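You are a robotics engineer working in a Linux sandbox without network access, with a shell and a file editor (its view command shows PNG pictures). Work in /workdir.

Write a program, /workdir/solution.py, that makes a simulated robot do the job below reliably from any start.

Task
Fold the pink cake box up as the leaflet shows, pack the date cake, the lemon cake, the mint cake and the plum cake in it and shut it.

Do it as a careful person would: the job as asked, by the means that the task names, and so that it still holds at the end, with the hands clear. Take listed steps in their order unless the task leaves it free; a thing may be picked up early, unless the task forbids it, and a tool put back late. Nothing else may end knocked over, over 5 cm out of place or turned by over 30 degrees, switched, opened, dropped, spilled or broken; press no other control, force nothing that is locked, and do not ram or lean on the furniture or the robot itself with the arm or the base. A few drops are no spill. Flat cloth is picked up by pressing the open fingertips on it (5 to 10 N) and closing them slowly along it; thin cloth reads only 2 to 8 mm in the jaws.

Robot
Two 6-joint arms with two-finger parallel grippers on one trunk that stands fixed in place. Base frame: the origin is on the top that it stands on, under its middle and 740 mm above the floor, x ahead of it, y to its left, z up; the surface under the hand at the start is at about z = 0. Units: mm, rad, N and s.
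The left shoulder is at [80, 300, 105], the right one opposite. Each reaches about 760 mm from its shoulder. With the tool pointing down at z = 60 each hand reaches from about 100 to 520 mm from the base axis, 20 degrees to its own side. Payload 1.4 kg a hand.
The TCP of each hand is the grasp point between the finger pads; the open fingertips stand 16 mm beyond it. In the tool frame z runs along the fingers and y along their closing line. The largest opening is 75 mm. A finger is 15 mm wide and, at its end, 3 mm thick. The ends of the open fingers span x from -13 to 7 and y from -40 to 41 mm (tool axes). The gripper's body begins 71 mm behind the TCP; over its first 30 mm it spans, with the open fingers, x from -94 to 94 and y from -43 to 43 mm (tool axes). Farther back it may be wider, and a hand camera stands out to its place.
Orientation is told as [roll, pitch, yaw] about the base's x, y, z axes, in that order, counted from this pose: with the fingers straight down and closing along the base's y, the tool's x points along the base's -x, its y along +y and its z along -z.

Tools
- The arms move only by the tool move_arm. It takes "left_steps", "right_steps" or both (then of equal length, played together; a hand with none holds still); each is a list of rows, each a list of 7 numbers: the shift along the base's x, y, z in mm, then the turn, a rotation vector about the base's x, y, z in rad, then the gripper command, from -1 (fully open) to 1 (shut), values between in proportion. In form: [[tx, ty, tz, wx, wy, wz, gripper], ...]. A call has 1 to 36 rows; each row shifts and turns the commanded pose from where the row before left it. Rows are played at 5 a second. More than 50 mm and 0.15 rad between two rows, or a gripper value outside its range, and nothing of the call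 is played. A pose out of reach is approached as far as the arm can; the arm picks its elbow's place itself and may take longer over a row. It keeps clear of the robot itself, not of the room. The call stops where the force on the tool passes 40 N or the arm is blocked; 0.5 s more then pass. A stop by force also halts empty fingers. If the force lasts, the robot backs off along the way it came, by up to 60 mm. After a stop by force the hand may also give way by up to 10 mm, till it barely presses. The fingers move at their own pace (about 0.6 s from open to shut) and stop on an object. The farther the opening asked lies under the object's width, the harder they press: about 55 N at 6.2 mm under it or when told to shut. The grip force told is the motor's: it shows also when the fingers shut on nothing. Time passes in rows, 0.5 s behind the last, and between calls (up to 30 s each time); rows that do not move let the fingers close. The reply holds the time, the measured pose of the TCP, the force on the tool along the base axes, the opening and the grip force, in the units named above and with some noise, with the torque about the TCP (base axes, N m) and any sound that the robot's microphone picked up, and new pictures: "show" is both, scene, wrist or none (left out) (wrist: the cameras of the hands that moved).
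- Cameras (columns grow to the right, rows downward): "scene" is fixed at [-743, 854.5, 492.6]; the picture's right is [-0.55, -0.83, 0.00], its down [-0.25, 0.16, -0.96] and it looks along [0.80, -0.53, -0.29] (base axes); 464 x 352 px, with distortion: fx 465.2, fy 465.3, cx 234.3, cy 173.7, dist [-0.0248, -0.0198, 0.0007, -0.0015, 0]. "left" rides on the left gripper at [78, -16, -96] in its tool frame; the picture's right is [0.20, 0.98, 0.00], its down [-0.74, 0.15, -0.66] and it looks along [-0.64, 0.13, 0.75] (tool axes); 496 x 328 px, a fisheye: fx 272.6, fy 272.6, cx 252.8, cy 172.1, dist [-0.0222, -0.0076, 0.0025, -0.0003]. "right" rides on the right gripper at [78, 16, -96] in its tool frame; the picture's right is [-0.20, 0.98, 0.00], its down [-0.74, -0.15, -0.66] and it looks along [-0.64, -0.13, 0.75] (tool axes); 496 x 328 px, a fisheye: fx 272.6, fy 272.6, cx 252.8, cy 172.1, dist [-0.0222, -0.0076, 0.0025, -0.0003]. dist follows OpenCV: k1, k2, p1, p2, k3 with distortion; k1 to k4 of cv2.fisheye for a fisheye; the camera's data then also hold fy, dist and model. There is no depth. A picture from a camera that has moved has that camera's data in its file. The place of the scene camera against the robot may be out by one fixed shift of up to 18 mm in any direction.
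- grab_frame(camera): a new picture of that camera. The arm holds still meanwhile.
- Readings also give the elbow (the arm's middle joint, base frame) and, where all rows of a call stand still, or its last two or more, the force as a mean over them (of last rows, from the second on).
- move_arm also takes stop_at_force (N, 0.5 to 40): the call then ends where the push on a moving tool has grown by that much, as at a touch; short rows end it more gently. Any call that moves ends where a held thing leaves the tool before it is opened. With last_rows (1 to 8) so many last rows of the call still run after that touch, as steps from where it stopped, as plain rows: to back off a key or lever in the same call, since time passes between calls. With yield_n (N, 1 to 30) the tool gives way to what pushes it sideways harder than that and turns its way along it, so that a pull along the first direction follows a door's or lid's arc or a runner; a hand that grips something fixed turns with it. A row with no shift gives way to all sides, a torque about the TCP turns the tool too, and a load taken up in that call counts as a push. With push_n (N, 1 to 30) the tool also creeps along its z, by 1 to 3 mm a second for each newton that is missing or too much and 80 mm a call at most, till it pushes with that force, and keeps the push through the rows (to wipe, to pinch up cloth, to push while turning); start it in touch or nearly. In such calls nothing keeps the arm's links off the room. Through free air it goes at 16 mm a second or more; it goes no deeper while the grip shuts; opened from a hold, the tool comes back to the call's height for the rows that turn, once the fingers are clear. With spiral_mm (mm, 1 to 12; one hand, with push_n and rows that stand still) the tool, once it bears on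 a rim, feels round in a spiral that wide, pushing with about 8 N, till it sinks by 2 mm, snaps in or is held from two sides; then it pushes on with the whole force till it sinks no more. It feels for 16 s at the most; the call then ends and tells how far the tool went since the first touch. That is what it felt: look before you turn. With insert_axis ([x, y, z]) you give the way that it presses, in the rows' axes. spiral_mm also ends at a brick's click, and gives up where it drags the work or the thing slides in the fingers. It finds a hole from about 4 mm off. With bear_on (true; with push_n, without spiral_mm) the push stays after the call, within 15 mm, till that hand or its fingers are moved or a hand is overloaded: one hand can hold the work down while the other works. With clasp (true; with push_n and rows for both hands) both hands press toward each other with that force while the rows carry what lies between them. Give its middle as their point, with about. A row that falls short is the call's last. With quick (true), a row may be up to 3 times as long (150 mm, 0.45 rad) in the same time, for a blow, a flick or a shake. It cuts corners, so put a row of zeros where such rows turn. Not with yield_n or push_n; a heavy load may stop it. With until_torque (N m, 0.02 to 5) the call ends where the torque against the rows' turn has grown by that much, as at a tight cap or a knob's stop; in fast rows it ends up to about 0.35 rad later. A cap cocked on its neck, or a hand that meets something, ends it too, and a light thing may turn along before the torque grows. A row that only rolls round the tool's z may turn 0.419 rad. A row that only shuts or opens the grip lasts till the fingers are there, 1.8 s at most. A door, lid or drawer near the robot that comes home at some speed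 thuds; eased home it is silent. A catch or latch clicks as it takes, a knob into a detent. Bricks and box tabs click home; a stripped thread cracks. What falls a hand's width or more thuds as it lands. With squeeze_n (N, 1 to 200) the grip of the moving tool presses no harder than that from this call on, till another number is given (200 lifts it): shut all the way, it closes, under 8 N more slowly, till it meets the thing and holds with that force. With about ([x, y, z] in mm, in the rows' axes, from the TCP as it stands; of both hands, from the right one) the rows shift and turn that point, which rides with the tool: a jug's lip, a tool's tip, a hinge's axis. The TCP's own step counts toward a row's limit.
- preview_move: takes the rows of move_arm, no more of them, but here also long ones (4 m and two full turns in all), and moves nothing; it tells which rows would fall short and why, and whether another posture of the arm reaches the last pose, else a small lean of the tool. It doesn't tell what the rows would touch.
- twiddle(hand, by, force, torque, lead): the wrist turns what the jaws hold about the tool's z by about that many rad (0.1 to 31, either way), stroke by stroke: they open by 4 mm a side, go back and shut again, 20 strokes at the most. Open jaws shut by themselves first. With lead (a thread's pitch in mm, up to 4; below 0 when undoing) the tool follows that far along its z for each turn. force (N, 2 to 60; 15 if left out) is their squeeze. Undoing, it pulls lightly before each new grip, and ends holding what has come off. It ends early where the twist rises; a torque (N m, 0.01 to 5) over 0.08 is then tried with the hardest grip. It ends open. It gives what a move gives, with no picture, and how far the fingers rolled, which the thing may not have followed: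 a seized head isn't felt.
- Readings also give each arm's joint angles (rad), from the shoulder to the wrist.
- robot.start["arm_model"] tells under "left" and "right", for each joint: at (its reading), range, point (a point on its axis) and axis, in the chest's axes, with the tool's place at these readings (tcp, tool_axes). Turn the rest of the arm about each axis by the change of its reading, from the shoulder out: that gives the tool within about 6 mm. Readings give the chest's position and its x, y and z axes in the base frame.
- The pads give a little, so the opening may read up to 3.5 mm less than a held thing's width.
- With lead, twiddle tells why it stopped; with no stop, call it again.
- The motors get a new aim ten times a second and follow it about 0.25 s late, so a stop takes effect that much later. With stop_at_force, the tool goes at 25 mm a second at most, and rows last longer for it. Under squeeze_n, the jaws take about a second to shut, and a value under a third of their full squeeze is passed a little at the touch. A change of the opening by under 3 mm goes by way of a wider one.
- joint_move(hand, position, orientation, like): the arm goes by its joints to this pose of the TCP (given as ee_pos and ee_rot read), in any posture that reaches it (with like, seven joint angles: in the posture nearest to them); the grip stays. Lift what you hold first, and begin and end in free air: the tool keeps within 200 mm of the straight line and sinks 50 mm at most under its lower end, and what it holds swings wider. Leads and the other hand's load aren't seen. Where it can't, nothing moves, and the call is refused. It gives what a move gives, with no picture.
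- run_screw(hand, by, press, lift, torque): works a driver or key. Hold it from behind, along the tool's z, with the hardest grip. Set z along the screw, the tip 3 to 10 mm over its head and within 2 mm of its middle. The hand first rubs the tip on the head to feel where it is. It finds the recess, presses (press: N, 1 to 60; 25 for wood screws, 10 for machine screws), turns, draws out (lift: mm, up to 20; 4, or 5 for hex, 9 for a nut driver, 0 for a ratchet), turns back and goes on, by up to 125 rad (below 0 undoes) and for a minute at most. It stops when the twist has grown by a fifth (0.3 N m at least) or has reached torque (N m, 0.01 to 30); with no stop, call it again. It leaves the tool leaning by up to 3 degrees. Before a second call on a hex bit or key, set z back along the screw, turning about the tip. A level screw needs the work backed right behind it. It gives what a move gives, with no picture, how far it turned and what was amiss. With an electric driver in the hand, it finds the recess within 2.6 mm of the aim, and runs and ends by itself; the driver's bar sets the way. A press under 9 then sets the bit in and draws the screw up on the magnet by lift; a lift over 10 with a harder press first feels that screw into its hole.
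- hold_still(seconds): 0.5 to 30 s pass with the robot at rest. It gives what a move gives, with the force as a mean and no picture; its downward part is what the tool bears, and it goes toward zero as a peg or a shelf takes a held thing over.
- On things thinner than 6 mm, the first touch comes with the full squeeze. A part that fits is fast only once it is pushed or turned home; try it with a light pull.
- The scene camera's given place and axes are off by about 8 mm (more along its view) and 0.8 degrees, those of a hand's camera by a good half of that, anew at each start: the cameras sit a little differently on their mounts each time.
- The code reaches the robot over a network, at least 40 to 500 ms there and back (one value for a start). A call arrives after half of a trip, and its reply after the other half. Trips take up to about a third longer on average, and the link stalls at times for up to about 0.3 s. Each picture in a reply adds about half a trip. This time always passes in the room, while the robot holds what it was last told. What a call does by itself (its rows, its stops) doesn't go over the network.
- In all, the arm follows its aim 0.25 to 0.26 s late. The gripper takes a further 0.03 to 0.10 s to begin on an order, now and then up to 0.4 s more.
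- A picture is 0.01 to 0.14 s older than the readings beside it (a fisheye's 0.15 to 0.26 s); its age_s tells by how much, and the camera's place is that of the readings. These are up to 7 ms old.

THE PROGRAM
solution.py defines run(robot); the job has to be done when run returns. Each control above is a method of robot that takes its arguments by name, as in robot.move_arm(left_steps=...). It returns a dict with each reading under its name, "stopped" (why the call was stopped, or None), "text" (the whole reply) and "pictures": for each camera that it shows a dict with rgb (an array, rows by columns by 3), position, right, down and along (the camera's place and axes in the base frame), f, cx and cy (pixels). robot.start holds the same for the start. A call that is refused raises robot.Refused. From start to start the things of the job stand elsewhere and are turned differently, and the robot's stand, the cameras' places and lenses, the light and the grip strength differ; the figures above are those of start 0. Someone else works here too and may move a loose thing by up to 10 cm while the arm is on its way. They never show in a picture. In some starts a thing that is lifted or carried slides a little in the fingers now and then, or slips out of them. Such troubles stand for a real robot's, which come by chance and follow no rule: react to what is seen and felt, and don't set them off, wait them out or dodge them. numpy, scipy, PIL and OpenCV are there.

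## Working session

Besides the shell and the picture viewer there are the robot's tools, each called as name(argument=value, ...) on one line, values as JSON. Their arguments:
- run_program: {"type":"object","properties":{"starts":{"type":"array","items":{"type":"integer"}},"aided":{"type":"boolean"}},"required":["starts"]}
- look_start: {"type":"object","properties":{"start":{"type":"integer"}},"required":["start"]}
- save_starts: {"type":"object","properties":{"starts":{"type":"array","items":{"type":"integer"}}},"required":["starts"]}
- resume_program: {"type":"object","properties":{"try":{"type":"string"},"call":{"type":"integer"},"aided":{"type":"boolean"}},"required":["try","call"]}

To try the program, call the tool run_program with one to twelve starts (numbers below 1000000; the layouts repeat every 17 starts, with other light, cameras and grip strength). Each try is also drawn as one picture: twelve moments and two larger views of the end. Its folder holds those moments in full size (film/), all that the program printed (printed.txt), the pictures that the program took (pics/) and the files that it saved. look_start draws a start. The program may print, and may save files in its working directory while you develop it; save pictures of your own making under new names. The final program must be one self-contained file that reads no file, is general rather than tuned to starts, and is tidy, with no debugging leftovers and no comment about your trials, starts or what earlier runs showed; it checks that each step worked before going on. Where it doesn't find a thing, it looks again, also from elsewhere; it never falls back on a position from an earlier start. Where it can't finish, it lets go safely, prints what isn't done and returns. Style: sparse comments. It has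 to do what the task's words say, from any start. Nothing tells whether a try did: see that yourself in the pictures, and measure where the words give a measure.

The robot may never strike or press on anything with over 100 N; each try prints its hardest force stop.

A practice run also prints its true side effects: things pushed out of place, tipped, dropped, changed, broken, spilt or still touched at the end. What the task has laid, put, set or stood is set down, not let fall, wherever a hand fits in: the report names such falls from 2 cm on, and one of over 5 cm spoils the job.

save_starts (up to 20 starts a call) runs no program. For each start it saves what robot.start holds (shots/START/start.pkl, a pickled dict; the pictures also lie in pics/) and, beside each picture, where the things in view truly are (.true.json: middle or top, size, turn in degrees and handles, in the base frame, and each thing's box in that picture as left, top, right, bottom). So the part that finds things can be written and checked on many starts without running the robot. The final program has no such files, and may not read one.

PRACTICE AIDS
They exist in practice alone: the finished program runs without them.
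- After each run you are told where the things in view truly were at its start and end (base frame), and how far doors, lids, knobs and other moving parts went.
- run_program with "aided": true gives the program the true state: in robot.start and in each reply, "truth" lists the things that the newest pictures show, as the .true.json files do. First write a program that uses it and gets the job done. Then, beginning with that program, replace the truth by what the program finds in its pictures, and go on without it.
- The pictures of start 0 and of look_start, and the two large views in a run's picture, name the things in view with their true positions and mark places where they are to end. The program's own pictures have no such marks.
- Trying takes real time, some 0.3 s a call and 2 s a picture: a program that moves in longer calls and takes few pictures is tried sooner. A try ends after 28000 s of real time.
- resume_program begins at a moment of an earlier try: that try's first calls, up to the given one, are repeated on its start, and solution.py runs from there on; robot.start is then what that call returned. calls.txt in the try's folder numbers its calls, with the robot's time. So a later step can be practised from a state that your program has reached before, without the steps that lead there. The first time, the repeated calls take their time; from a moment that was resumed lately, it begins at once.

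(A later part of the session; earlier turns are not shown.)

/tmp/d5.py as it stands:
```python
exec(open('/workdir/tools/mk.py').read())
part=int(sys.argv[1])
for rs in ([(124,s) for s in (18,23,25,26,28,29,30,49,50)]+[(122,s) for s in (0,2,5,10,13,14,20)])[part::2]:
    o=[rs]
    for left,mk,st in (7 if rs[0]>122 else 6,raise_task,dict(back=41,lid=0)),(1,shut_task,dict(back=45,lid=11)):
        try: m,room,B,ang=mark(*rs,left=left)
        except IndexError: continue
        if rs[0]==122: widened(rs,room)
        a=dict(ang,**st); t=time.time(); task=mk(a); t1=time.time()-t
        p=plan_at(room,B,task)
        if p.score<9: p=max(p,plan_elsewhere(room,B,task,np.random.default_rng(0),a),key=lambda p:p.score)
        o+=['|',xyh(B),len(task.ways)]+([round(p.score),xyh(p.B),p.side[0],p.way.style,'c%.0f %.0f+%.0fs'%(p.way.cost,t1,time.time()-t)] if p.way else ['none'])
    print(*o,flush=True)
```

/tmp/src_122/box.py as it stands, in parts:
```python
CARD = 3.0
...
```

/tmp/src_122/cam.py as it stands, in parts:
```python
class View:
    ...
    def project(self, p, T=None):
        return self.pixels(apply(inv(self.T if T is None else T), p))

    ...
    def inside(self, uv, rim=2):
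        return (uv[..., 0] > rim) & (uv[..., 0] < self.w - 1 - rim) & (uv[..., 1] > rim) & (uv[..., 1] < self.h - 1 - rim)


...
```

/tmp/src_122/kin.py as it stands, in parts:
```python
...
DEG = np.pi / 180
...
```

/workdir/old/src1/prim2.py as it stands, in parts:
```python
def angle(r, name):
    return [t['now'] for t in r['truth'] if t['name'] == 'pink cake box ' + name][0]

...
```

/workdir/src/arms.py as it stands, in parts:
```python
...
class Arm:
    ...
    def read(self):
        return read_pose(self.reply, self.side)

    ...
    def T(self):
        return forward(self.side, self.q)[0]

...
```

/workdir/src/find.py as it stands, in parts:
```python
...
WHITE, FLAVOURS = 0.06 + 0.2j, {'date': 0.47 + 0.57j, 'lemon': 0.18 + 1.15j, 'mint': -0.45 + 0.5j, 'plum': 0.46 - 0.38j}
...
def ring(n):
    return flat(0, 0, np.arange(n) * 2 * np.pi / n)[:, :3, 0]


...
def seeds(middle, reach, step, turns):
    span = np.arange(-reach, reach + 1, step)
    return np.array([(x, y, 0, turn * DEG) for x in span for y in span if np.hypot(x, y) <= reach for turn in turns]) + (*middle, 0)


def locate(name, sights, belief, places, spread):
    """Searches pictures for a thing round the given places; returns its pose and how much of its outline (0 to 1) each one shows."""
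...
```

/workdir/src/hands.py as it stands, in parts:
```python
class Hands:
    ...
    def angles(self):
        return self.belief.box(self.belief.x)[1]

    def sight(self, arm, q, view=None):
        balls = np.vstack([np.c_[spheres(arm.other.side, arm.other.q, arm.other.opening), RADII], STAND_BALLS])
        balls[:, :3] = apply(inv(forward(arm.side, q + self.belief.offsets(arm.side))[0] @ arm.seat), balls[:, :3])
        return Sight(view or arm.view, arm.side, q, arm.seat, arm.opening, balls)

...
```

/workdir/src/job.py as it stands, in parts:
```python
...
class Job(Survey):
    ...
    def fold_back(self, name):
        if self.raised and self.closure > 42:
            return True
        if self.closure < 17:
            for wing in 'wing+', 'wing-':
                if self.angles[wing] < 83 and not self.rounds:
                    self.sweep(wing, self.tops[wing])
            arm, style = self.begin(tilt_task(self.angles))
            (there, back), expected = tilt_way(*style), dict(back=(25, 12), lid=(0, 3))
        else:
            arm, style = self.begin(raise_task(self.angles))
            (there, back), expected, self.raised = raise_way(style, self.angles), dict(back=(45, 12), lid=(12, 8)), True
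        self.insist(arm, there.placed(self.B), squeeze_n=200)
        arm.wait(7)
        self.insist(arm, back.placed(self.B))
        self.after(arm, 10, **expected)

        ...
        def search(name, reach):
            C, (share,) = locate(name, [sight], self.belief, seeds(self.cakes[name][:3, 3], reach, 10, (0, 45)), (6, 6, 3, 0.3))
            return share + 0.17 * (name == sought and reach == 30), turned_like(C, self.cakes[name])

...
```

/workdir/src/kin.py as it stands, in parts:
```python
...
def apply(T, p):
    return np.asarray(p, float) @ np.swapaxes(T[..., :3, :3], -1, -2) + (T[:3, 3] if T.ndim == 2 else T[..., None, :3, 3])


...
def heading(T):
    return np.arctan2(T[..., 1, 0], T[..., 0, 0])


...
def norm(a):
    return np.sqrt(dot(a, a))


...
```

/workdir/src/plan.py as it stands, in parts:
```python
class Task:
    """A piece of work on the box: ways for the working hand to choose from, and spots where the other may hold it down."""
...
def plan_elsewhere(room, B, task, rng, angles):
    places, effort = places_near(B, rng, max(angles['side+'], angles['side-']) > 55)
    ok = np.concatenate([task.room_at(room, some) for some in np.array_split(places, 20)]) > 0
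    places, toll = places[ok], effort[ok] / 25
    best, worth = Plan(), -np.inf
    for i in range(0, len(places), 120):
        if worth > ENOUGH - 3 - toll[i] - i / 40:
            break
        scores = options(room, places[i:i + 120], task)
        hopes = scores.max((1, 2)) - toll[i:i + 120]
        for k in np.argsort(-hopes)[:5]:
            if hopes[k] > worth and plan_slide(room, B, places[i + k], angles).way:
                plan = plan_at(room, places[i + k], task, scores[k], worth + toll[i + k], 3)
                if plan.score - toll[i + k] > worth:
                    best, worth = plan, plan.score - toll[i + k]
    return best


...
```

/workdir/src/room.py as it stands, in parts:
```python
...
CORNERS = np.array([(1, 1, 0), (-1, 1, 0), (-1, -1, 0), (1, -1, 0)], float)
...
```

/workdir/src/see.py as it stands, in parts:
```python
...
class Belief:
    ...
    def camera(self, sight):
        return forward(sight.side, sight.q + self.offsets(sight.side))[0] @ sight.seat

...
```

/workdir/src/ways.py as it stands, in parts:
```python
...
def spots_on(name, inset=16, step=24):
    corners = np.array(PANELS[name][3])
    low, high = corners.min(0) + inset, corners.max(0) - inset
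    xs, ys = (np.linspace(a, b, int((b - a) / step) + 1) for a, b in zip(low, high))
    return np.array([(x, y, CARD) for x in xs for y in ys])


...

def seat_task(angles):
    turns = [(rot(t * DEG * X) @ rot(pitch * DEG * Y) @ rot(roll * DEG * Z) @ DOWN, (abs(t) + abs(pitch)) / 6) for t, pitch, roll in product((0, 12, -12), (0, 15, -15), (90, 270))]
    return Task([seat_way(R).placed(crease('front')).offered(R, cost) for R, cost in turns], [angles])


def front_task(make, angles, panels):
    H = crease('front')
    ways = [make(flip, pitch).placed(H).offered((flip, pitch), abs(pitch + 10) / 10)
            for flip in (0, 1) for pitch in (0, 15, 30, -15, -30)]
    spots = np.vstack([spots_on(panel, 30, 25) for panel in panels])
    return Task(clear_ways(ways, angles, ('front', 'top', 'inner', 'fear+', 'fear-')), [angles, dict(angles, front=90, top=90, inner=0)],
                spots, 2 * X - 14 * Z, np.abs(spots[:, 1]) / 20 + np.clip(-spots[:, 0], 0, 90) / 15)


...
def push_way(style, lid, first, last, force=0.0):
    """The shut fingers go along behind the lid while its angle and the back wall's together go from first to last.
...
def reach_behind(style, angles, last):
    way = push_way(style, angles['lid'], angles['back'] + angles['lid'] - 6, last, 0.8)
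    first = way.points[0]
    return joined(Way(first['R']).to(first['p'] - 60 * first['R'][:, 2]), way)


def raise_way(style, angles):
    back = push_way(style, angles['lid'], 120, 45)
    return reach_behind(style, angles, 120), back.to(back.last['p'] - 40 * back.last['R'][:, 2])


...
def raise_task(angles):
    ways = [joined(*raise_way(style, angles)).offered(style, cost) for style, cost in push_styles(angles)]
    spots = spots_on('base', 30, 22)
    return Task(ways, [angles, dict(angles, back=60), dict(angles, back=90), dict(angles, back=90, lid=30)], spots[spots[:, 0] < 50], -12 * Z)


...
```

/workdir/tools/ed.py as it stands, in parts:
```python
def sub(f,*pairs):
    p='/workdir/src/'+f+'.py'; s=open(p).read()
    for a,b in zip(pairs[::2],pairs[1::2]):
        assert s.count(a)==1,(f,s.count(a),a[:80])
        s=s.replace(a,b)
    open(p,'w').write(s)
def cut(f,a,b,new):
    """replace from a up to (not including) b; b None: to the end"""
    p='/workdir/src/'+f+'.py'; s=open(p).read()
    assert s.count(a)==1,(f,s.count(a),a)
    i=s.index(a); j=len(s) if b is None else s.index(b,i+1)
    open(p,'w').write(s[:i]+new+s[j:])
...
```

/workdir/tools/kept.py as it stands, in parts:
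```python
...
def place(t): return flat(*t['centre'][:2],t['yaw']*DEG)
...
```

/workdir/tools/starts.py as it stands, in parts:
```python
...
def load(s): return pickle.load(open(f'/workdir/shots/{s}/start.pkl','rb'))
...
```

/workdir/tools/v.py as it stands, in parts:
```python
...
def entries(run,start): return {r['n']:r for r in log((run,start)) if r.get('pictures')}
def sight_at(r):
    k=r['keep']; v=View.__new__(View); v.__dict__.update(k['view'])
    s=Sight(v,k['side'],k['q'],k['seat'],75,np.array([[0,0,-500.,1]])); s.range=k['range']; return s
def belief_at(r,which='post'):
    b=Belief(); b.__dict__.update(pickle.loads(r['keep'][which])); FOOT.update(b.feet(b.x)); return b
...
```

```bash
cd /workdir && python3 - <<'E'
exec(open('tools/ed.py').read())
sub('ways',"push_way(style, angles['lid'], 120, 45)","push_way(style, angles['lid'], 116, 50)","reach_behind(style, angles, 120)","reach_behind(style, angles, 116)",
"""    spots = spots_on('base', 30, 22)
    return Task(ways, [angles, dict(angles, back=60), dict(angles, back=90), dict(angles, back=90, lid=30)], spots[spots[:, 0] < 50], -12 * Z)
""","""    states = [angles, dict(angles, back=60), dict(angles, back=90), dict(angles, back=90, lid=26)]
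    return Task(ways, states, np.array(list(product((5, 30, 48), range(-50, 51, 25), [CARD]))), -14 * Z)
""")
cut('ways','def seat_task','def front_task','')
sub('plan',"toll[i] - i / 40:","toll[i] - i * max(len(task.ways), 60) / 2400:")
sub('job',"        if self.raised and self.closure > 42:\n","        if self.closure > 42 - self.setbacks and (self.raised or self.setbacks > 5):\n")
E
grep -n seat_task src/*.py; sed -i 's/,(1,shut_task,dict(back=45,lid=11)):/,:/' /tmp/d5.py; export OMP_NUM_THREADS=1 OPENBLAS_NUM_THREADS=1; python3 /tmp/d5.py 0 > /tmp/o0 & python3 /tmp/d5.py 1; wait; cat /tmp/o0; cat src/find.py; python3 tools/v.py 124 25 426r 428r 430r 432r
```

```text
(124, 23) | (239,152,90) 158 12 (239,152,90) r (0, (70, 45), -90) c0 2+3s
(124, 26) | (382,99,31) 157 11 (382,99,31) r (0, (40, 38), 50) c2 2+3s
(124, 29) | (393,65,26) 157 9 (393,65,26) r (0, (40, 38), 50) c3 2+13s
(124, 49) | (391,46,30) 155 9 (387,64,35) r (-20, (40, 38), 50) c6 2+15s
(122, 0) | (420,10,-15) 155 1 (460,1,-17) r (20, (70, 45), 90) c1 2+14s
(122, 5) | (445,99,19) 157 12 (443,99,24) r (0, (52, 52), 90) c1 2+11s
(122, 13) | (265,-117,-74) 158 11 (265,-117,-74) l (-20, (52, 52), 90) c5 2+2s
(122, 20) | (324,-87,-62) 157 11 (339,-99,-64) l (-20, (52, 52), 90) c5 2+11s
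(124, 18) | (344,182,51) 155 10 (344,182,51) r (-20, (40, 38), 0) c5 2+3s
(124, 25) | (376,110,33) 157 11 (376,110,33) r (0, (40, 38), 90) c1 2+3s
(124, 28) | (372,95,31) 155 9 (372,95,31) r (0, (40, 15), 50) c4 2+13s
(124, 30) | (334,-70,-66) 157 10 (334,-70,-66) l (-20, (40, 38), 90) c6 2+2s
(124, 50) | (375,86,38) 157 11 (375,86,38) r (-20, (40, 38), 50) c5 2+3s
(122, 2) | (349,133,44) 157 12 (349,138,44) r (-20, (40, 38), 0) c4 2+11s
(122, 10) | (373,253,38) 155 12 (373,253,38) r (20, (70, 45), 90) c1 2+3s
(122, 14) | (373,144,44) 157 10 (373,144,44) r (-20, (40, 38), 0) c4 2+3s


# Colours as log(red / green) + j log(green / blue)
WHITE, FLAVOURS = 0.06 + 0.2j, {'date': 0.47 + 0.57j, 'lemon': 0.18 + 1.15j, 'mint': -0.45 + 0.5j, 'plum': 0.46 - 0.38j}


def likeness(sight, name):
    """For each pixel, how much (0 to 1) it looks like the named thing."""
    light = np.log(sight.rgb + 6)
    if name == 'board':
        level = (np.percentile(light[..., 0], 80) - 0.3 - light[..., 0]) / 0.6
    elif name in FLAVOURS:
        ratio = ((light[..., :2] - light[..., 1:]) @ (1, 1j) - WHITE) / (FLAVOURS[name] - WHITE)
        level = np.clip(1.5 * np.abs(ratio) - 0.3, 0, 1) * np.minimum(2.2 - np.abs(np.angle(ratio)) / 0.3, 1)
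    else:
        level = sight.pink / 0.3
    return np.clip(level, 0, 1).astype(np.float32)


def ring(n):
    return flat(0, 0, np.arange(n) * 2 * np.pi / n)[:, :3, 0]


def square(half, alongs):
    return np.array([(half * n + along * np.cross(Z, n), n) for n in ring(4) for along in alongs])


def leaflet_marks():
    face = frame(np.cross(X, (0, LEAFLET[1] + RIDGE, LEAFLET[2])), Z)
    marks = [((x, y, 0) + n * (30, 20, 0), n) for x in range(-160, 161, 80) for y in (66, 197) for n in ring(6) if (x, y) != (160, 66)]
    return np.vstack([marks, square(37, (-20, 20)) + [(160, 66, 0), (0, 0, 0)]]) @ face.T - [LEAFLET * Y, 0 * Y]


def cake_marks(radius=4):
    """The label's rim, then the rounded edges, which count only where they are seen side-on."""
    marks, core = [(21 * n + CAKE * Z, -n) for n in ring(16)], CAKE - radius
    for n, a in product(ring(4), (0, 30, 60)):
        side, c, s = np.cross(Z, n), np.cos(a * DEG), np.sin(a * DEG)
        edges = [(core[0] * n + along * side + z * Z, normal) for along in (-15, 0, 15) for z, normal in ((core[2], c * Z + s * n), (radius, c * n - s * Z))]
        marks += [(p + radius * normal, normal) for p, normal in edges + [(core[0] * (n + side) + z * Z, c * n + s * side) for z in (7, 15)]]
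    return np.array(marks), np.arange(len(marks)) >= 16


def box_marks(angles):
    F = np.array(list(panel_frames(angles).values())[1:])
    R = F[OWNER, :3, :3]
    plain = (JOINED < 0) | (dot(R[:, :, 2], F[JOINED, :3, 2]) < 0.8)
    return np.stack([dot(R, SPOT[:, None]) + F[OWNER, :3, 3], dot(R, OUTWARD[:, None])], 1)[plain][::4]


def pattern(name, angles):
    """Points on a thing's outlines with their outward directions, which of them lie on rounded edges, and how far (mm) to either side to compare."""
    if name in FLAVOURS:
        return *cake_marks(), (1.8, 7)
    if name == 'board':
        return square(85, range(-60, 61, 30)) + [5 * Z, 0 * Z], False, (4, 14)
    return (leaflet_marks(), False, (9, 20)) if name == 'leaflet' else (box_marks(angles), False, (5, 40))


def standing(x):
    """Poses from rows of x, y, z, heading."""
    T = flat(x[..., 0], x[..., 1], x[..., 3])
    T[..., 2, 3] = x[..., 2]
    return T


def seeds(middle, reach, step, turns):
    span = np.arange(-reach, reach + 1, step)
    return np.array([(x, y, 0, turn * DEG) for x in span for y in span if np.hypot(x, y) <= reach for turn in turns]) + (*middle, 0)


def locate(name, sights, belief, places, spread):
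    """Searches pictures for a thing round the given places; returns its pose and how much of its outline (0 to 1) each one shows."""
    marks, rounded, reaches = pattern(name, belief.box(belief.x)[1])
    shots = [(sight, belief.camera(sight), likeness(sight, name)) for sight in sights]

    def shares(x, width):
        T = standing(x)
        p, normals = apply(T, marks[:, 0]), marks[:, 1] @ np.swapaxes(T[:, :3, :3], 1, 2)
        for sight, C, image in shots:
            rays, share = p - C[:3, 3], np.zeros(len(x))
            near = sight.view.inside(sight.view.project(p.mean(1), C), -60)
            if near.any():
                distance = norm(rays[near])
                weight = np.clip(1 - rounded * np.abs(dot(rays[near], normals[near])) / distance * 2, 0, 1)
                inner, outer = (sight.view.project(p[near] + s * np.interp(width, (0, 1), reaches) * normals[near], C) for s in (-1, 1))
                seen = sight.shows(inner, distance) & sight.shows(outer, distance)
                share[near] = dot(seen * weight, sample(image, inner) - sample(image, outer) - 0.1) / weight.sum(-1)
            yield share

    scores = np.concatenate([sum(shares(part, 1)) for part in np.array_split(places, len(places) // 3000 + 1)])
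    x = climb(lambda x, width: sum(shares(x, width)), places[np.argsort(-scores)[:40]], spread, 7, 600, 30)[0]
    return standing(x), np.ravel(list(shares(x[None], 0.2)))
```

View /workdir/view/a.png

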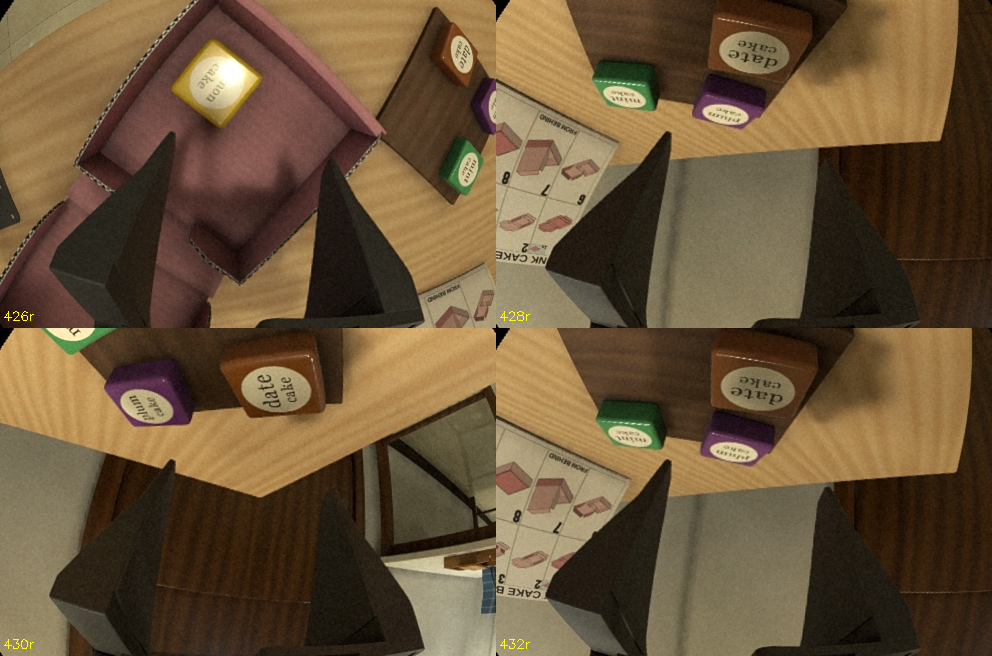

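```bash
cd /workdir && cat tools/kept.py; sed -n '/^class Sight/,/^class Belief/p' src/see.py; cat > /tmp/e1.py <<'E'
import re,glob,numpy as np
E={}
for f in glob.glob('/workdir/runs/12[234]_*/printed.txt'):
    for l in open(f):
        m=re.search(r'#(\d+) cake (\w+) \((\S+),(\S+),(\S+)\) z(\S+) (in\S+)? true \[(.*)\] (\S+)',l)
        if m:
            t=np.array(m[8].split(),float)
            if t[2]>30: continue
            d=np.hypot(float(m[3])-t[0],float(m[4])-t[1]); y=(float(m[5])-float(m[9])+45)%90-45
            E.setdefault((m[2],bool(m[7])),[]).append((d,y,f[14:26],m[1]))
for k,v in sorted(E.items()):
    a=np.array([x[:2] for x in v]); print(k,len(v),'pos p50/p95',np.percentile(a[:,0],[50,95]).round(),'yaw',np.percentile(abs(a[:,1]),[50,95]).round(),[(x[2].replace('_start',':').strip('/p'),x[3],round(x[0]),round(x[1])) for x in v if x[0]>18 or abs(x[1])>10][:12])
E
python3 /tmp/e1.py
```

```text
exec(open('/workdir/tools/lib.py').read()); exec(open('/workdir/tools/data.py').read())
def kept(n):
    """kept views of a run; .C = calibrated camera pose, .C0 = as read"""
    K=[r['keep']|{'n':r['n']} for r in log(n) if 'keep' in r]; out=[]
    for k in K:
        last=[x for x in K if x['side']==k['side']][-1]
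        v=View.__new__(View); v.__dict__.update(k['view'])
        s=Sight(v,k['side'],k['q'],last['seat'],75,np.array([[0,0,-500.,1]])); s.range=np.minimum(s.range,k['range'])
        s.C=forward(s.side,s.q+last['offsets'])[0]@last['seat']; s.C0=forward(s.side,s.q)[0]@last['seat']; s.tag=k['tag']; s.things=k['things']; s.n=k['n']; s.mount=k['mount']; out.append(s)
    return out
def place(t): return flat(*t['centre'][:2],t['yaw']*DEG)
def draw(im,s,C,pts,col=(0,255,0),k=1):
    for a,b in zip(pts,np.roll(pts,1,0)):
        uv=s.view.project(np.linspace(a,b,12),C)
        uv=uv[uv[:,0]>-5000]
        if len(uv): cv2.polylines(im,[np.round(((uv+.5)*k-.5)*8).astype(np.int32)],False,col,1,cv2.LINE_AA,3)
def bright(s,k=1):
    im=bgr(s.view.rgb).astype(float); im=np.clip(im*150/np.percentile(im.max(-1),70),0,255).astype(np.uint8)
    return im if k==1 else cv2.resize(im,None,fx=k,fy=k,interpolation=cv2.INTER_CUBIC)
class Sight:
    """A hand camera's picture made ready for finding things: its pinkness, and how far it sees past the robot."""

    def __init__(self, view, side, q, seat, opening, balls):
        self.view, self.side, self.q, self.seat = view, side, q, seat
        self.rgb = cv2.GaussianBlur(view.rgb.astype(np.float32), (0, 0), 1.0)
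        self.pink = np.log(self.rgb + 6) @ np.float32([1, -1.6, 0.6])
        rays = view.rays(np.stack(np.meshgrid(np.arange(2, view.w + 2, 4), np.arange(2, view.h + 2, 4)), -1))
        ahead = rays @ balls[:, :3].T
        hit = (ahead > 0) & (dot(balls[:, :3], balls[:, :3]) - ahead ** 2 < (balls[:, 3] + 3) ** 2)
        self.range = np.where(hit, ahead - balls[:, 3], 1e4).min(-1).astype(np.float32)
        for points in *finger_outlines(opening), RAIL:
            hull = cv2.convexHull(np.round(view.project(points, seat) / 4 - 0.5).astype(np.int32))
            cv2.polylines(cv2.fillConvexPoly(self.range, hull, 0), [hull], True, 0, 2)

    def shows(self, uv, distance):
        u, v = np.moveaxis(np.clip(uv, 0, (self.view.w - 1, self.view.h - 1)).astype(int) // 4, -1, 0)
        return self.view.inside(uv, 4) & (self.range[v, u] > distance)

    def offsets(self, edges, reach):
        """How far along its normal each outline point finds its edge, and how plain (0 to 1) that is."""
        steps = np.arange(-reach - 3, reach + 4.0)
        line = edges.uv[:, None] + steps[:, None] * edges.normal[:, None]
        aside = edges.normal[:, None, ::-1] * (1.5, -1.5)
        level = sum(sample(self.pink, line + s * aside) for s in (-1, 0, 1)) / 3
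        drop = (level[:, :-4] + level[:, 1:-3] - level[:, 3:-1] - level[:, 4:]) / 2
        drop = np.where(edges.sure[:, None], drop, np.abs(drop))
        peak = (drop[:, 1:-1] >= np.maximum(drop[:, :-2], drop[:, 2:])) & self.shows(line[:, 3:-3], 1)
        plain = peak * np.clip((drop[:, 1:-1] - 0.04) / 0.08, 0, 1)
        i, k = np.arange(len(line)), ((plain + peak * drop[:, 1:-1]) / (1 + (steps[3:-3] / reach) ** 2)).argmax(1)
        a, b, c = drop[i, k], drop[i, k + 1], drop[i, k + 2]
        return steps[k + 3] + np.clip(0.5 * (c - a) / np.maximum(2 * b - a - c, 1e-4), -1, 1), plain[i, k]


CREASES = slice(3, 2 + len(NAMES))
JOINTS = {side: slice(CREASES.stop + 12 * i, CREASES.stop + 12 * (i + 1)) for i, side in enumerate(SIGN)}
FOUND = 0.62
JOINT_OFFSET, JOINT_PLAY = vec(0.6, 1.1, 1.1, 2.5, 1.6, 2.0), vec(0.2, 0.12, 0.15, 0.25, 0.25, 0.3)


class Belief:
('date', False) 150 pos p50/p95 [3. 9.] yaw [ 2. 26.] [('124:18', '422', 9, 28), ('124:18', '426', 8, -18), ('124:25', '428', 1, -28), ('124:25', '432', 1, -28), ('124:25', '440', 6, -21), ('124:25', '444', 4, -23), ('124:25', '448', 3, -20), ('122:14', '429', 5, -13), ('124:29', '390', 3, -38), ('124:29', '394', 1, -40), ('124:29', '402', 1, -41), ('124:29', '406', 5, -34)]
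('date', True) 43 pos p50/p95 [2. 7.] yaw [1. 5.] []
('lemon', False) 70 pos p50/p95 [ 3. 11.] yaw [1. 5.] []
('lemon', True) 60 pos p50/p95 [2. 7.] yaw [1. 3.] []
('mint', False) 130 pos p50/p95 [ 4. 11.] yaw [2. 5.] [('122:33', '188', 18, -2)]
('mint', True) 45 pos p50/p95 [2. 8.] yaw [1. 3.] []
('plum', False) 179 pos p50/p95 [ 4. 10.] yaw [1. 5.] [('124:50', '407', 8, 13), ('122:32', '114', 4, 12)]
('plum', True) 27 pos p50/p95 [2. 9.] yaw [1. 3.] [('122:13', '443', 11, 22)]
```

```bash
cd /workdir && cat > /tmp/e2.py <<'E'
import sys,re
sys.argv=sys.argv[:1]; exec(open('/workdir/tools/v.py').read())
D=[]
for f in sorted(glob.glob('/workdir/runs/12[234]_*/log.pkl')):
    rs=tuple(map(int,re.findall(r'\d+',f))); ns=[int(m[1]) for m in re.finditer(r'#(\d+) cake date \S+ z\S+  true \[.* 9\.\]',open(f.replace('log.pkl','printed.txt')).read())]
    if not ns: continue
    E=entries(*rs)
    for n in ns:
        r=E.get(n)
        if r and 'post' in r.get('keep',{}):
            k=r['keep']; D.append((rs,n,dict(keep={x:k[x] for x in('view','side','q','seat','range','post','things')})))
pickle.dump(D,open('/tmp/dates.pkl','wb')); print(len(D))
last=None
for rs,n,r in D:
    if rs==last: continue
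    s,b=sight_at(r),belief_at(r); t=r['keep']['things']['date cake']; T=place(t); T[2,3]=9
    C,_=locate('date',[s],b,seeds(T[:3,3],20,10,[t['yaw']]),(6,6,3,0)); cam=b.camera(s)
    if norm(C[:3,3]-cam[:3,3])>220: continue
    last=rs; L=np.log(s.rgb+6)
    def col(P):
        uv=s.view.project(apply(C,P),cam); uv=uv[s.view.inside(uv,2)].astype(int); v=np.median(L[uv[:,1],uv[:,0]],0); return '%.2f %.2f L%.1f'%(v[0]-v[1],v[1]-v[2],v[0])
    print(rs,n,'top',col(20*CORNERS+22*Z),'| label',col(18*ring(12)+22*Z),'| board',col(42*ring(12)))
E
python3 /tmp/e2.py
```

```text
130
(122, 0) 423 top 0.48 0.65 L4.4 | label 0.06 0.20 L5.0 | board 0.26 0.37 L4.0
(122, 10) 435 top 0.46 0.59 L4.3 | label 0.07 0.23 L4.5 | board 0.29 0.26 L3.8
(122, 13) 364 top 0.59 0.73 L4.3 | label 0.12 0.22 L4.9 | board 0.50 0.51 L4.3
(122, 14) 419 top 0.47 0.69 L4.5 | label 0.12 0.29 L5.0 | board 0.52 0.57 L4.5
(122, 16) 34 top 0.41 0.43 L4.6 | label 0.10 0.19 L5.1 | board 0.35 0.35 L4.1
(122, 2) 407 top 0.51 0.73 L4.4 | label 0.10 0.21 L4.9 | board 0.33 0.47 L3.9
(122, 20) 369 top 0.44 0.52 L5.0 | label 0.11 0.22 L5.4 | board 0.28 0.33 L4.5
(122, 32) 76 top 0.55 0.81 L4.5 | label 0.09 0.22 L5.0 | board 0.29 0.43 L4.1
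(122, 33) 34 top 0.42 0.48 L4.6 | label 0.14 0.27 L5.0 | board 0.33 0.42 L4.1
(122, 5) 359 top 0.49 0.66 L4.6 | label 0.09 0.24 L5.1 | board 0.28 0.35 L4.0
(123, 15) 96 top 0.52 0.73 L4.4 | label 0.13 0.24 L4.8 | board 0.48 0.50 L4.1
(123, 16) 356 top 0.42 0.45 L4.7 | label 0.09 0.19 L5.2 | board 0.32 0.35 L4.2
(124, 18) 402 top 0.51 0.65 L4.6 | label 0.14 0.28 L5.2 | board 0.51 0.63 L4.7
(124, 23) 481 top 0.54 0.75 L4.4 | label 0.12 0.25 L4.9 | board 0.34 0.54 L4.0
(124, 25) 418 top 0.53 0.81 L4.6 | label 0.10 0.26 L5.2 | board 0.31 0.56 L4.2
(124, 26) 477 top 0.37 0.50 L4.5 | label 0.10 0.23 L4.9 | board 0.31 0.42 L4.0
(124, 28) 462 top 0.50 0.72 L4.4 | label 0.14 0.31 L5.0 | board 0.40 0.56 L3.9
(124, 29) 380 top 0.59 0.80 L4.6 | label 0.13 0.26 L5.2 | board 0.33 0.58 L4.2
(124, 30) 398 top 0.50 0.77 L4.5 | label 0.11 0.29 L4.9 | board 0.23 0.39 L4.5
(124, 50) 383 top 0.44 0.49 L4.6 | label 0.12 0.24 L5.1 | board 0.32 0.41 L4.0
```

```bash
cd /workdir && cat > /tmp/e3.py <<'E'
import sys,re
V=sys.argv[1:]; sys.argv=sys.argv[:1]; exec(open('/workdir/tools/v.py').read())
D=pickle.load(open('/tmp/dates.pkl','rb')); old=likeness
def var(v):
    def f(sight,name):
        light=np.log(sight.rgb+6); c=(light[..., :2] - light[..., 1:]) @ (1, 1j); ratio=(c-WHITE)/(FLAVOURS[name]-WHITE); gate=np.clip(2.2 - np.abs(np.angle(ratio)) / 0.3,0,1)
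        if v=='a': level=np.clip((c.real-0.2)/0.33,0,1)*gate
        if v=='b': level=np.clip(1.3*np.abs(ratio)-0.4,0,1.5)*gate
        if v=='c': level=np.clip((c.real-0.2)/0.27,0,1.5)*gate
        if v=='d': level=np.clip((c.real-0.25)/0.2,0,1.6)*gate
        return level.astype(np.float32)
    return old if v=='0' else f
for v in V:
    likeness=var(v); E=[]
    for rs,n,r in D:
        s,b=sight_at(r),belief_at(r); t=r['keep']['things']['date cake']; T=place(t); T[2,3]=9
        C,(sh,)=locate('date',[s],b,seeds(T[:3,3],30,10,(0,45)),(6,6,3,0.3))
        E.append((norm(C[:2,3]-T[:2,3]),(heading(C)/DEG-t['yaw']+45)%90-45,sh,rs[1],n))
    E=np.array(E); print(v,'pos',np.percentile(E[:,0],[50,95,100]),'yaw',np.percentile(abs(E[:,1]),[50,90,100]),'share',np.percentile(E[:,2],[0,5,50]),[tuple(e[[3,4,1]].round().astype(int).tolist()) for e in E if abs(e[1])>10],flush=True)
E
export OMP_NUM_THREADS=1 OPENBLAS_NUM_THREADS=1; python3 /tmp/e3.py 0 a d > /tmp/o0 & python3 /tmp/e3.py b c; wait; cat /tmp/o0; cat src/survey.py; cat src/cakes.py
```

```text
b pos [ 2.64  6.62 12.01] yaw [ 1.41  3.81 18.42] share [0.22 0.32 0.58] [(33, 175, 18)]
c pos [ 2.78  6.67 14.34] yaw [ 1.3   4.16 34.2 ] share [0.29 0.38 0.6 ] [(33, 34, 11), (33, 175, 20), (29, 406, -34)]
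0 pos [ 3.01  6.74 11.15] yaw [ 1.71  7.24 41.34] share [0.29 0.34 0.43] [(33, 175, 14), (18, 422, 27), (25, 428, -28), (25, 432, 37), (25, 440, -21), (25, 444, -23), (25, 448, -21), (29, 390, -41), (29, 394, -14), (29, 402, -41), (29, 406, -35)]
a pos [ 2.63  6.74 16.08] yaw [ 1.33  3.85 33.68] share [0.22 0.29 0.46] [(33, 175, 19), (29, 406, -34)]
d pos [ 2.88  7.5  12.41] yaw [ 1.2   3.83 19.21] share [0.35 0.44 0.74] [(33, 175, 19)]


LOOKOUT = vec(0, 0, 0.97, 1.5, np.pi / 2, 0)
# turn of the arm toward the other one, roll of the hand
LOOKS = [((0, 1.75), (0, 0), (0.87, 0), (0.87, -1.75), (0.25, -1.75)), ((0.55, -0.9), (0.45, 0), (0.6, 1.75), (0.25, 0.9))]


def find_blank(sights, belief):
    def fit(B):
        trial = Belief(belief.starts)
        trial.stir(0, B)
        return np.mean([trial.update(sights[k]) for k in np.argsort(-shares)[:2]]), B

    B, shares = locate('box', sights, belief, seeds(200 * X, 560, 40, range(0, 360, 12)), (20, 20, 0, 0.1))
    share, B = max(fit(B), fit(B @ flat(-151.5, 0, np.pi)), key=lambda pair: pair[0])
    if share < 0.7:
        raise Trouble('the box was not found')
    belief.stir(0, B)
    counts = np.array([len(belief.slopes(sight, belief.x)[1]) for sight in sights])
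    for k in np.argsort(-counts)[:sum(counts > 40)]:
        belief.update(sights[k])


def table_round(board, sights, belief):
    """Points round the board that lie well within the bare table seen there."""
    p = apply(board, ring(24) * np.arange(125, 291, 15)[:, None, None])
    bare = np.zeros(p.shape[:2], bool)
    for sight in sights:
        C = belief.camera(sight)
        uv = sight.view.project(p, C)
        shown = sight.shows(uv, norm(p - C[:3, 3])) & (norm(p - C[:3, 3]) < 2.4 * C[2, 3])
        if shown[0].sum() > 7:
            light = sample(np.log(sight.rgb + 6), uv)
            light -= np.median(light[0, shown[0]], 0)
            bare |= shown & (np.ptp(light, axis=-1) < 0.15) & (np.abs(light.mean(-1)) < 0.4)
    return p[:-3][np.logical_and.accumulate(bare)[3:]]


def find_things(sights, belief, things=None):
    things = dict(things or {name: locate(name, sights, belief, seeds(300 * X, 750, step, turns), (15, 15, 0, 0.1))[0]
                             for name, step, turns in (('leaflet', 30, range(0, 360, 10)), ('board', 20, range(0, 90, 15)))})
    for name in 'leaflet', 'board':
        places = seeds(things[name][:3, 3], 260, 10, heading(things[name]) / DEG + vec(-4, 0, 4))
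        things[name], shares = locate(name, sights, belief, places, (8, 8, 0, 0.04))
        if shares.sum() < 0.4:
            raise Trouble(f'the {name} was not found')
    for name in FLAVOURS:
        things[name] = locate(name, sights, belief, seeds(apply(things['board'], BOARD * Z), 100, 10, (0, 45)), (6, 6, 0, 0.3))[0]
    return dict(things, table=table_round(things['board'], sights, belief))


class Survey(Hands):
    def survey(self):
        """Looks round from above all that stands on the table, then at the box from near, which also tells each arm's errors."""
        hands = np.vstack([arm.tip() + 40 * CORNERS for arm in self.arms.values()])
        lookouts, sights = {arm: np.r_[arm.q[0], LOOKOUT[1:]] for arm in self.arms.values()}, []
        for arm, q in lookouts.items():
            arm.swing([q], WIDE)
        for looks in LOOKS:
            for arm, q in lookouts.items():
                shots = []
                for turn, roll in looks:
                    arm.swing([q + (turn, 0, 0, 0, 0, roll)], WIDE)
                    shots.append(self.snap(arm))
                arm.seat = camera_seat([shot.view for shot in shots], arm.mount)
                sights += [self.sight(arm, shot.q, shot.view) for shot in shots]
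            try:
                find_blank(sights, self.belief)
                things = find_things(sights, self.belief)
                break
            except Trouble:
                if looks is LOOKS[-1]:
                    raise
        self.room = Room(things, self.belief, hands)
        for arm in self.arms.values():
            with suppress(Trouble):
                self.travel(arm.other, lookouts[arm.other], WIDE)
            for x in 60, -150:
                with suppress(Trouble):
                    self.look_at(arm, apply(self.B, x * X))
                    sights.append(self.snap(arm))
                    self.belief.update(sights[-1])
        self.room = Room(find_things(sights, self.belief, things), self.belief, hands)


SLOTS = np.array([pose((sx * (32 + dx) - 3, sy * (32 + dy), CARD)) for sx, sy, dx, dy in product((1, -1), (1, -1), (0, 6), (0, 6))])
# tilt of the hand; place of the fingertips ahead of the cake's middle and above its bottom
GRIPS = np.array([(0, 0, 7), (12, 2, 8), (22, 3, 9), (30, 4, 9.5), (36, 5, 10), (41, 3, 11), (46, 1, 12), (50, 0, 13), (50, -7, 13), (52, -11, 14)])
GRASPS = np.array([[flat(0, 0, k * np.pi / 2) @ pose((x, 0, z), rot(-tilt * DEG * Y) @ DOWN) @ pose(-TIP) for k in range(4)] for tilt, x, z in GRIPS])
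GRIP_COSTS = GRIPS[:, 0] / 10 - np.minimum(GRIPS[:, 1], 0) / 2
SKEWS = vec(0, 8, -8, 15, -15)


def lifted(side, T):
    """Tool poses above grasps; far out they lie nearer to the arm's foot."""
    out, T = (T[..., :3, 3] - FOOT[side]) * (1, 1, 0), T.copy()
    T[..., :3, 3] += 66 * Z - out * np.interp(norm(out), (570, 630), (0, 0.038))[..., None]
    return T


def nearer_side(p):
    return min(SIGN, key=lambda side: norm(p - FOOT[side]))


def turned_like(C, model):
    """The one of a square thing's four like poses that is turned most like the model."""
    return C @ flat(0, 0, np.round((heading(model) - heading(C)) / (np.pi / 2)) * np.pi / 2)


def under_flaps(C):
    """How far a packed cake reaches to where the lid's wings and flap come down."""
    x, y, _ = apply(C, 22 * CORNERS).T
    return max(x.max() - 64, np.abs(y).max() - 65)


def best_grasps(room, side, places, others):
    """For each place of a cake and each tilt: how easy the best grasp is, and the tool's pose in it."""
    B, angles = room.belief.box(room.belief.x)
    T = places[:, None, None] @ GRASPS
    margin, P = ease(room, side, np.stack([T, lifted(side, T)], -3), 56, 0 * Z, True)
    ok = margin > 0
    P = P[ok][..., 0, :, :]
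    gaps = np.min([from_panels(apply(inv(B), P), angles, raised_panels(angles)), from_cakes(P, others), room.from_board(P)], 0) - RADII
    gaps[..., :FINGERS] += 14
    margin[ok] = np.minimum(np.minimum(margin[ok], gaps.min((-1, -2))), ENOUGH)
    return margin.max(-1), np.take_along_axis(T, margin.argmax(-1)[..., None, None, None], 2)[:, :, 0]


def free_spots(room, side, others):
    """Places on the table or the board where an arm can set a cake down for a new grasp."""
    B, angles = room.belief.box(room.belief.x)
    spots = np.array([flat(*FOOT[side][:2], az) @ pose(r * X) for r in range(280, 631, 25) for az in np.arange(-1.6, 1.6, 25 / r)])
    p = spots[:, :3, 3]
    inset = BOARD[0] - np.abs(apply(inv(room.board), p)).max(-1)
    p[inset > 0, 2] = BOARD[2]
    gaps = [from_panels(apply(inv(B), p), angles, PANELS) - 10, from_cakes(p, others), np.maximum(room.from_board(p), inset + 18), from_body(p),
            from_leaflet(p, room.leaflet), 25 - room.beyond(p, room.table)]
    return spots[np.min(gaps, 0) > 50]


def plan_carry(room, side, C, places, others, worth):
    """Score, arm, place and the two tool poses with which a cake is best carried to one of the places."""
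    if not len(places):
        return -np.inf,
    (here, picks), (there, drops) = (best_grasps(room, side, spots, others) for spots in (C[None], places))
    margin = np.minimum(here, there)
    scores = np.where(margin > 2, np.minimum(margin, 18) - GRIP_COSTS + worth[:, None], -np.inf)
    k, tilt = np.unravel_index(scores.argmax(), scores.shape)
    return scores[k, tilt], side, places[k], picks[0, tilt], drops[k, tilt]


def plan_packing(room, C, others):
    """How a cake gets into the box, or else to a place from where it can; None if it cannot be picked up."""
    slots = room.belief.box(room.belief.x)[0] @ SLOTS
    gap = from_cakes(slots[:, :3, 3], others) - CAKE[0]
    slots, worth = slots[gap > 2], (2 * np.minimum(gap, 9) - np.abs(SLOTS[:, :2, 3] + (3, 0)).sum(-1) + 66)[gap > 2]
    plans = [plan_carry(room, side, C, slots, others, worth) for side in SIGN]
    if max(plan[0] for plan in plans) < 4 and len(slots):
        ends = {side: best_grasps(room, side, slots, others)[0].max(0) for side in SIGN}
        for side in SIGN:
            spots = free_spots(room, side, [C, *others])
            onward = np.max([np.minimum(best_grasps(room, taker, spots, others)[0], ends[taker]).max(-1) for taker in SIGN], 0)
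            worth = np.minimum(onward, 20) - 30 - norm(spots[:, :3, 3] - C[:3, 3]) / 100
            skewed = C @ flat(0, 0, SKEWS * DEG)
            margins = best_grasps(room, side, skewed, others)[0]
            k = np.argmax(np.where(margins > 2, np.minimum(margins, 18) - GRIP_COSTS, -99).max(-1) - np.abs(SKEWS) / 3)
            plans.append(plan_carry(room, side, skewed[k], spots[onward > 6], others, worth[onward > 6]))
    score, *plan = max(plans, key=lambda plan: plan[0])
    return plan if score > -np.inf else None


def pack_task(room, angles):
    """The box has to lie where an arm reaches all its corners, and not in the way to the cakes."""
    side = nearer_side(room.board[:3, 3])
    ways = []
    for tilt, grasps in zip(GRIPS[:3, 0], GRASPS):
        for grasp in grasps:
            way = Way(grasp[:3, :3], 60)
            for slot, lift in product(SLOTS[::4], (0, 66 * Z)):
                way.to(apply(slot @ grasp, TIP) + lift)
            ways.append(way.offered(tilt))
    task = Task(clear_ways(ways, angles, set(PANELS) - set(carried('lid'))), [angles])
    task.sides = side,
    for C in room.cakes.values():
        q, reach = inverse(side, np.array([pointing(side, apply(C, 10 * Z), tilt) for tilt in range(10, 75, 4)]))
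        task.keep_free += list(np.c_[spheres(side, q[np.argmax(reach > 0.08)], WIDE), RADII + 15][FINGERS:])
    return task


def board_pushes(gyration=115):
    """Pushes on the board's edges: the hand's roll, the fingertips' place, the edge's normal, the force's direction and the board's poses."""
    for roll, (point, normal), slant in product((90, -90), square(BOARD[0], (-63, -42, -21, 1, 21, 42, 63)), (0, 13, -13)):
        push = -rot(slant * DEG * Z) @ normal
        lever = np.cross(point, push)[2]
        pivot = np.cross(Z, push) * gyration ** 2 / lever
        yield roll, point + 5 * normal + 3 * Z, normal, push, [turn_about(pivot, np.sign(lever) * length / norm(point - pivot) * Z) for length in range(0, 151, 15)]


ROLLS, CONTACTS, NORMALS, PUSHES, TRACKS = map(np.array, zip(*board_pushes()))


class Pushes:
    """All pushes with which the shut fingers can move the board from one pose, step by step; ok marks those that may work."""

    def __init__(self, side, board):
        self.side, self.boards = side, board @ TRACKS
        tips, normals, self.forces = (dot(self.boards[..., :3, :3], v[:, None, None]) for v in (CONTACTS, NORMALS, PUSHES))
        self.tips = tips + self.boards[..., :3, 3]
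        out = (self.tips - FOOT[side]) * (1, 1, 0)
        self.out = out / norm(out)[..., None]
        hook = dot(normals, self.out)
        aside = normals - 0.8 * np.maximum(hook, 0)[..., None] * self.out
        self.landings = self.tips + aside * ((16 + 12 * np.abs(hook)) / dot(aside, normals))[..., None]
        self.tips[:, 0] = self.landings[:, 0]
        self.tilts = np.interp(norm((self.tips - FOOT[side])[..., :2]), (625, 670, 708, 746, 747), (30, 40, 50, 61, 89))
        # An edge that faces away, or meets the fingers' slanted flank, lifts them
        slanted = dot(normals, np.cross(Z, self.out)) * -np.sign(ROLLS)[:, None]
        self.lifts = np.maximum(hook, 0.1) * np.tan(self.tilts * DEG) + 2 * np.maximum(slanted, 0)
        self.lifts[:, 0] = 0
        self.ok = np.logical_and.accumulate((self.lifts < 1.25) & (self.tilts < 62), -1)

    def check(self, room):
        (B, angles), boards = room.belief.box(room.belief.x), self.boards[self.ok]
        riders, loose = ([C for C in room.cakes.values() if (C[2, 3] > 5) == rides] for rides in (True, False))
        T = pointing(self.side, self.tips[self.ok], self.tilts[self.ok], 0, ROLLS[np.nonzero(self.ok)[0]])
        margin, P = ease(room, self.side, T[:, None], 0, 4 * self.forces[self.ok, None] - 2 * Z, True)
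        P, rim = P[:, 0, 0], apply(boards, square(BOARD[0], (-85, -42, 0, 42))[:, 0] + 5 * Z)
        aboard = apply(room.board @ np.linalg.inv(boards), P)
        hand = np.min([from_panels(apply(inv(B), P), angles, PANELS), from_cakes(P, loose), from_cakes(aboard, riders) + 5,
                       room.from_board(aboard) + 5 + 50 * (np.arange(len(RADII)) < FINGERS)], 0) - RADII
        middle, foot = boards[:, :3, 3], FOOT[self.side]
        things = np.min([from_panels(apply(inv(B), rim), angles, PANELS), from_cakes(rim, loose), from_leaflet(rim, room.leaflet) - 12], -1) - 15
        around = np.array([*things, -80 - room.beyond(middle, room.table), norm(room.home[:3, 3] - foot) + 12 - norm(middle - foot)]).T
        self.ok[self.ok] = (np.minimum(margin, hand.min(-1)) > 1) & (around > np.minimum(around[:1] - 8, 0)).all(-1)
        self.ok = np.logical_and.accumulate(self.ok, -1)
        return self

    def lead_back(self, home):
        return misplacement(self.boards[self.ok], home).min(initial=np.inf) < 15 + 0.45 * misplacement(self.boards[0, 0], home)

    def way(self, k, last):
        turns = pointing(self.side, self.tips[k], self.tilts[k], 0, ROLLS[k])[:, :3, :3]
        landing, up = self.tips[k, 0], 45 * Z - 12 * self.out[k, 0]
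        way = Way(turns[0]).to(landing + up).to(landing + up / 3).to(landing, -1.5 * Z, speed=4)
        sideways = self.forces[k] - self.out[k] * dot(self.forces, self.out)[k, :, None]
        for n in range(1, last + 1):
            way.to(self.tips[k, n], 3 * sideways[n] - (1 + 1.5 * self.lifts[k, n]) * Z, R=turns[n])
        return way.to(force=-Z).to((self.tips + self.landings)[k, last] / 2).to(way.last['p'] + up, speed=15).offered((k, last))


def remoteness(side, cakes):
    """How far cakes lie beyond an easy grasp; one that is turned against the arm counts as farther."""
    out = cakes[..., :3, 3] - FOOT[side]
    return np.maximum(norm(out[..., :2]) + 6 * wrap(4 * (heading(cakes) - np.arctan2(out[..., 1], out[..., 0]))) ** 2 - 668, 0)


def misplacement(boards, home):
    return np.hypot(norm(boards[..., :2, 3] - home[:2, 3]), 1.6 * wrap(heading(boards) - heading(home)) / DEG)


def plan_push(room, side, cost):
    """The first of the few pushes that bring the board to where it costs least: its way and the board's pose after it."""
    first = Pushes(side, room.board).check(room)
    best, least, beam = None, cost(room.board), [(None, 0, first)]
    for _ in range(3):
        ends = [(choice or (k, n), toll + 7 + n / 2 + 3 * pushes.lifts[k, 1], pushes.boards[k, n], 8 * (pushes.forces + pushes.out)[k, n])
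                for choice, toll, pushes in beam for k, n in np.argwhere(pushes.ok) if n > 1 and toll + 8 < least]
        if not ends:
            break
        choices, tolls, boards, errors = map(np.array, zip(*ends))
        totals, beam = tolls + cost(boards), []
        order = np.argsort(totals)
        cells = np.c_[boards[order, :2, 3] / 25, heading(boards[order]) / (12 * DEG)].round()
        for i in order[np.sort(np.unique(cells, True, axis=0)[1])[:60]]:
            onward = Pushes(side, pose(errors[i]) @ boards[i]).check(room)
            if onward.lead_back(room.home) or misplacement(boards[i], room.home) < misplacement(room.board, room.home) - 15:
                beam.append((tuple(choices[i]), 0.9 * tolls[i] + 0.1 * totals[i], onward))
                if totals[i] < least:
                    best, least = beam[-1][0], totals[i]
    if not best:
        raise Trouble('no push brings the cake board to a better place')
    return first.way(*best), first.boards[best]
```

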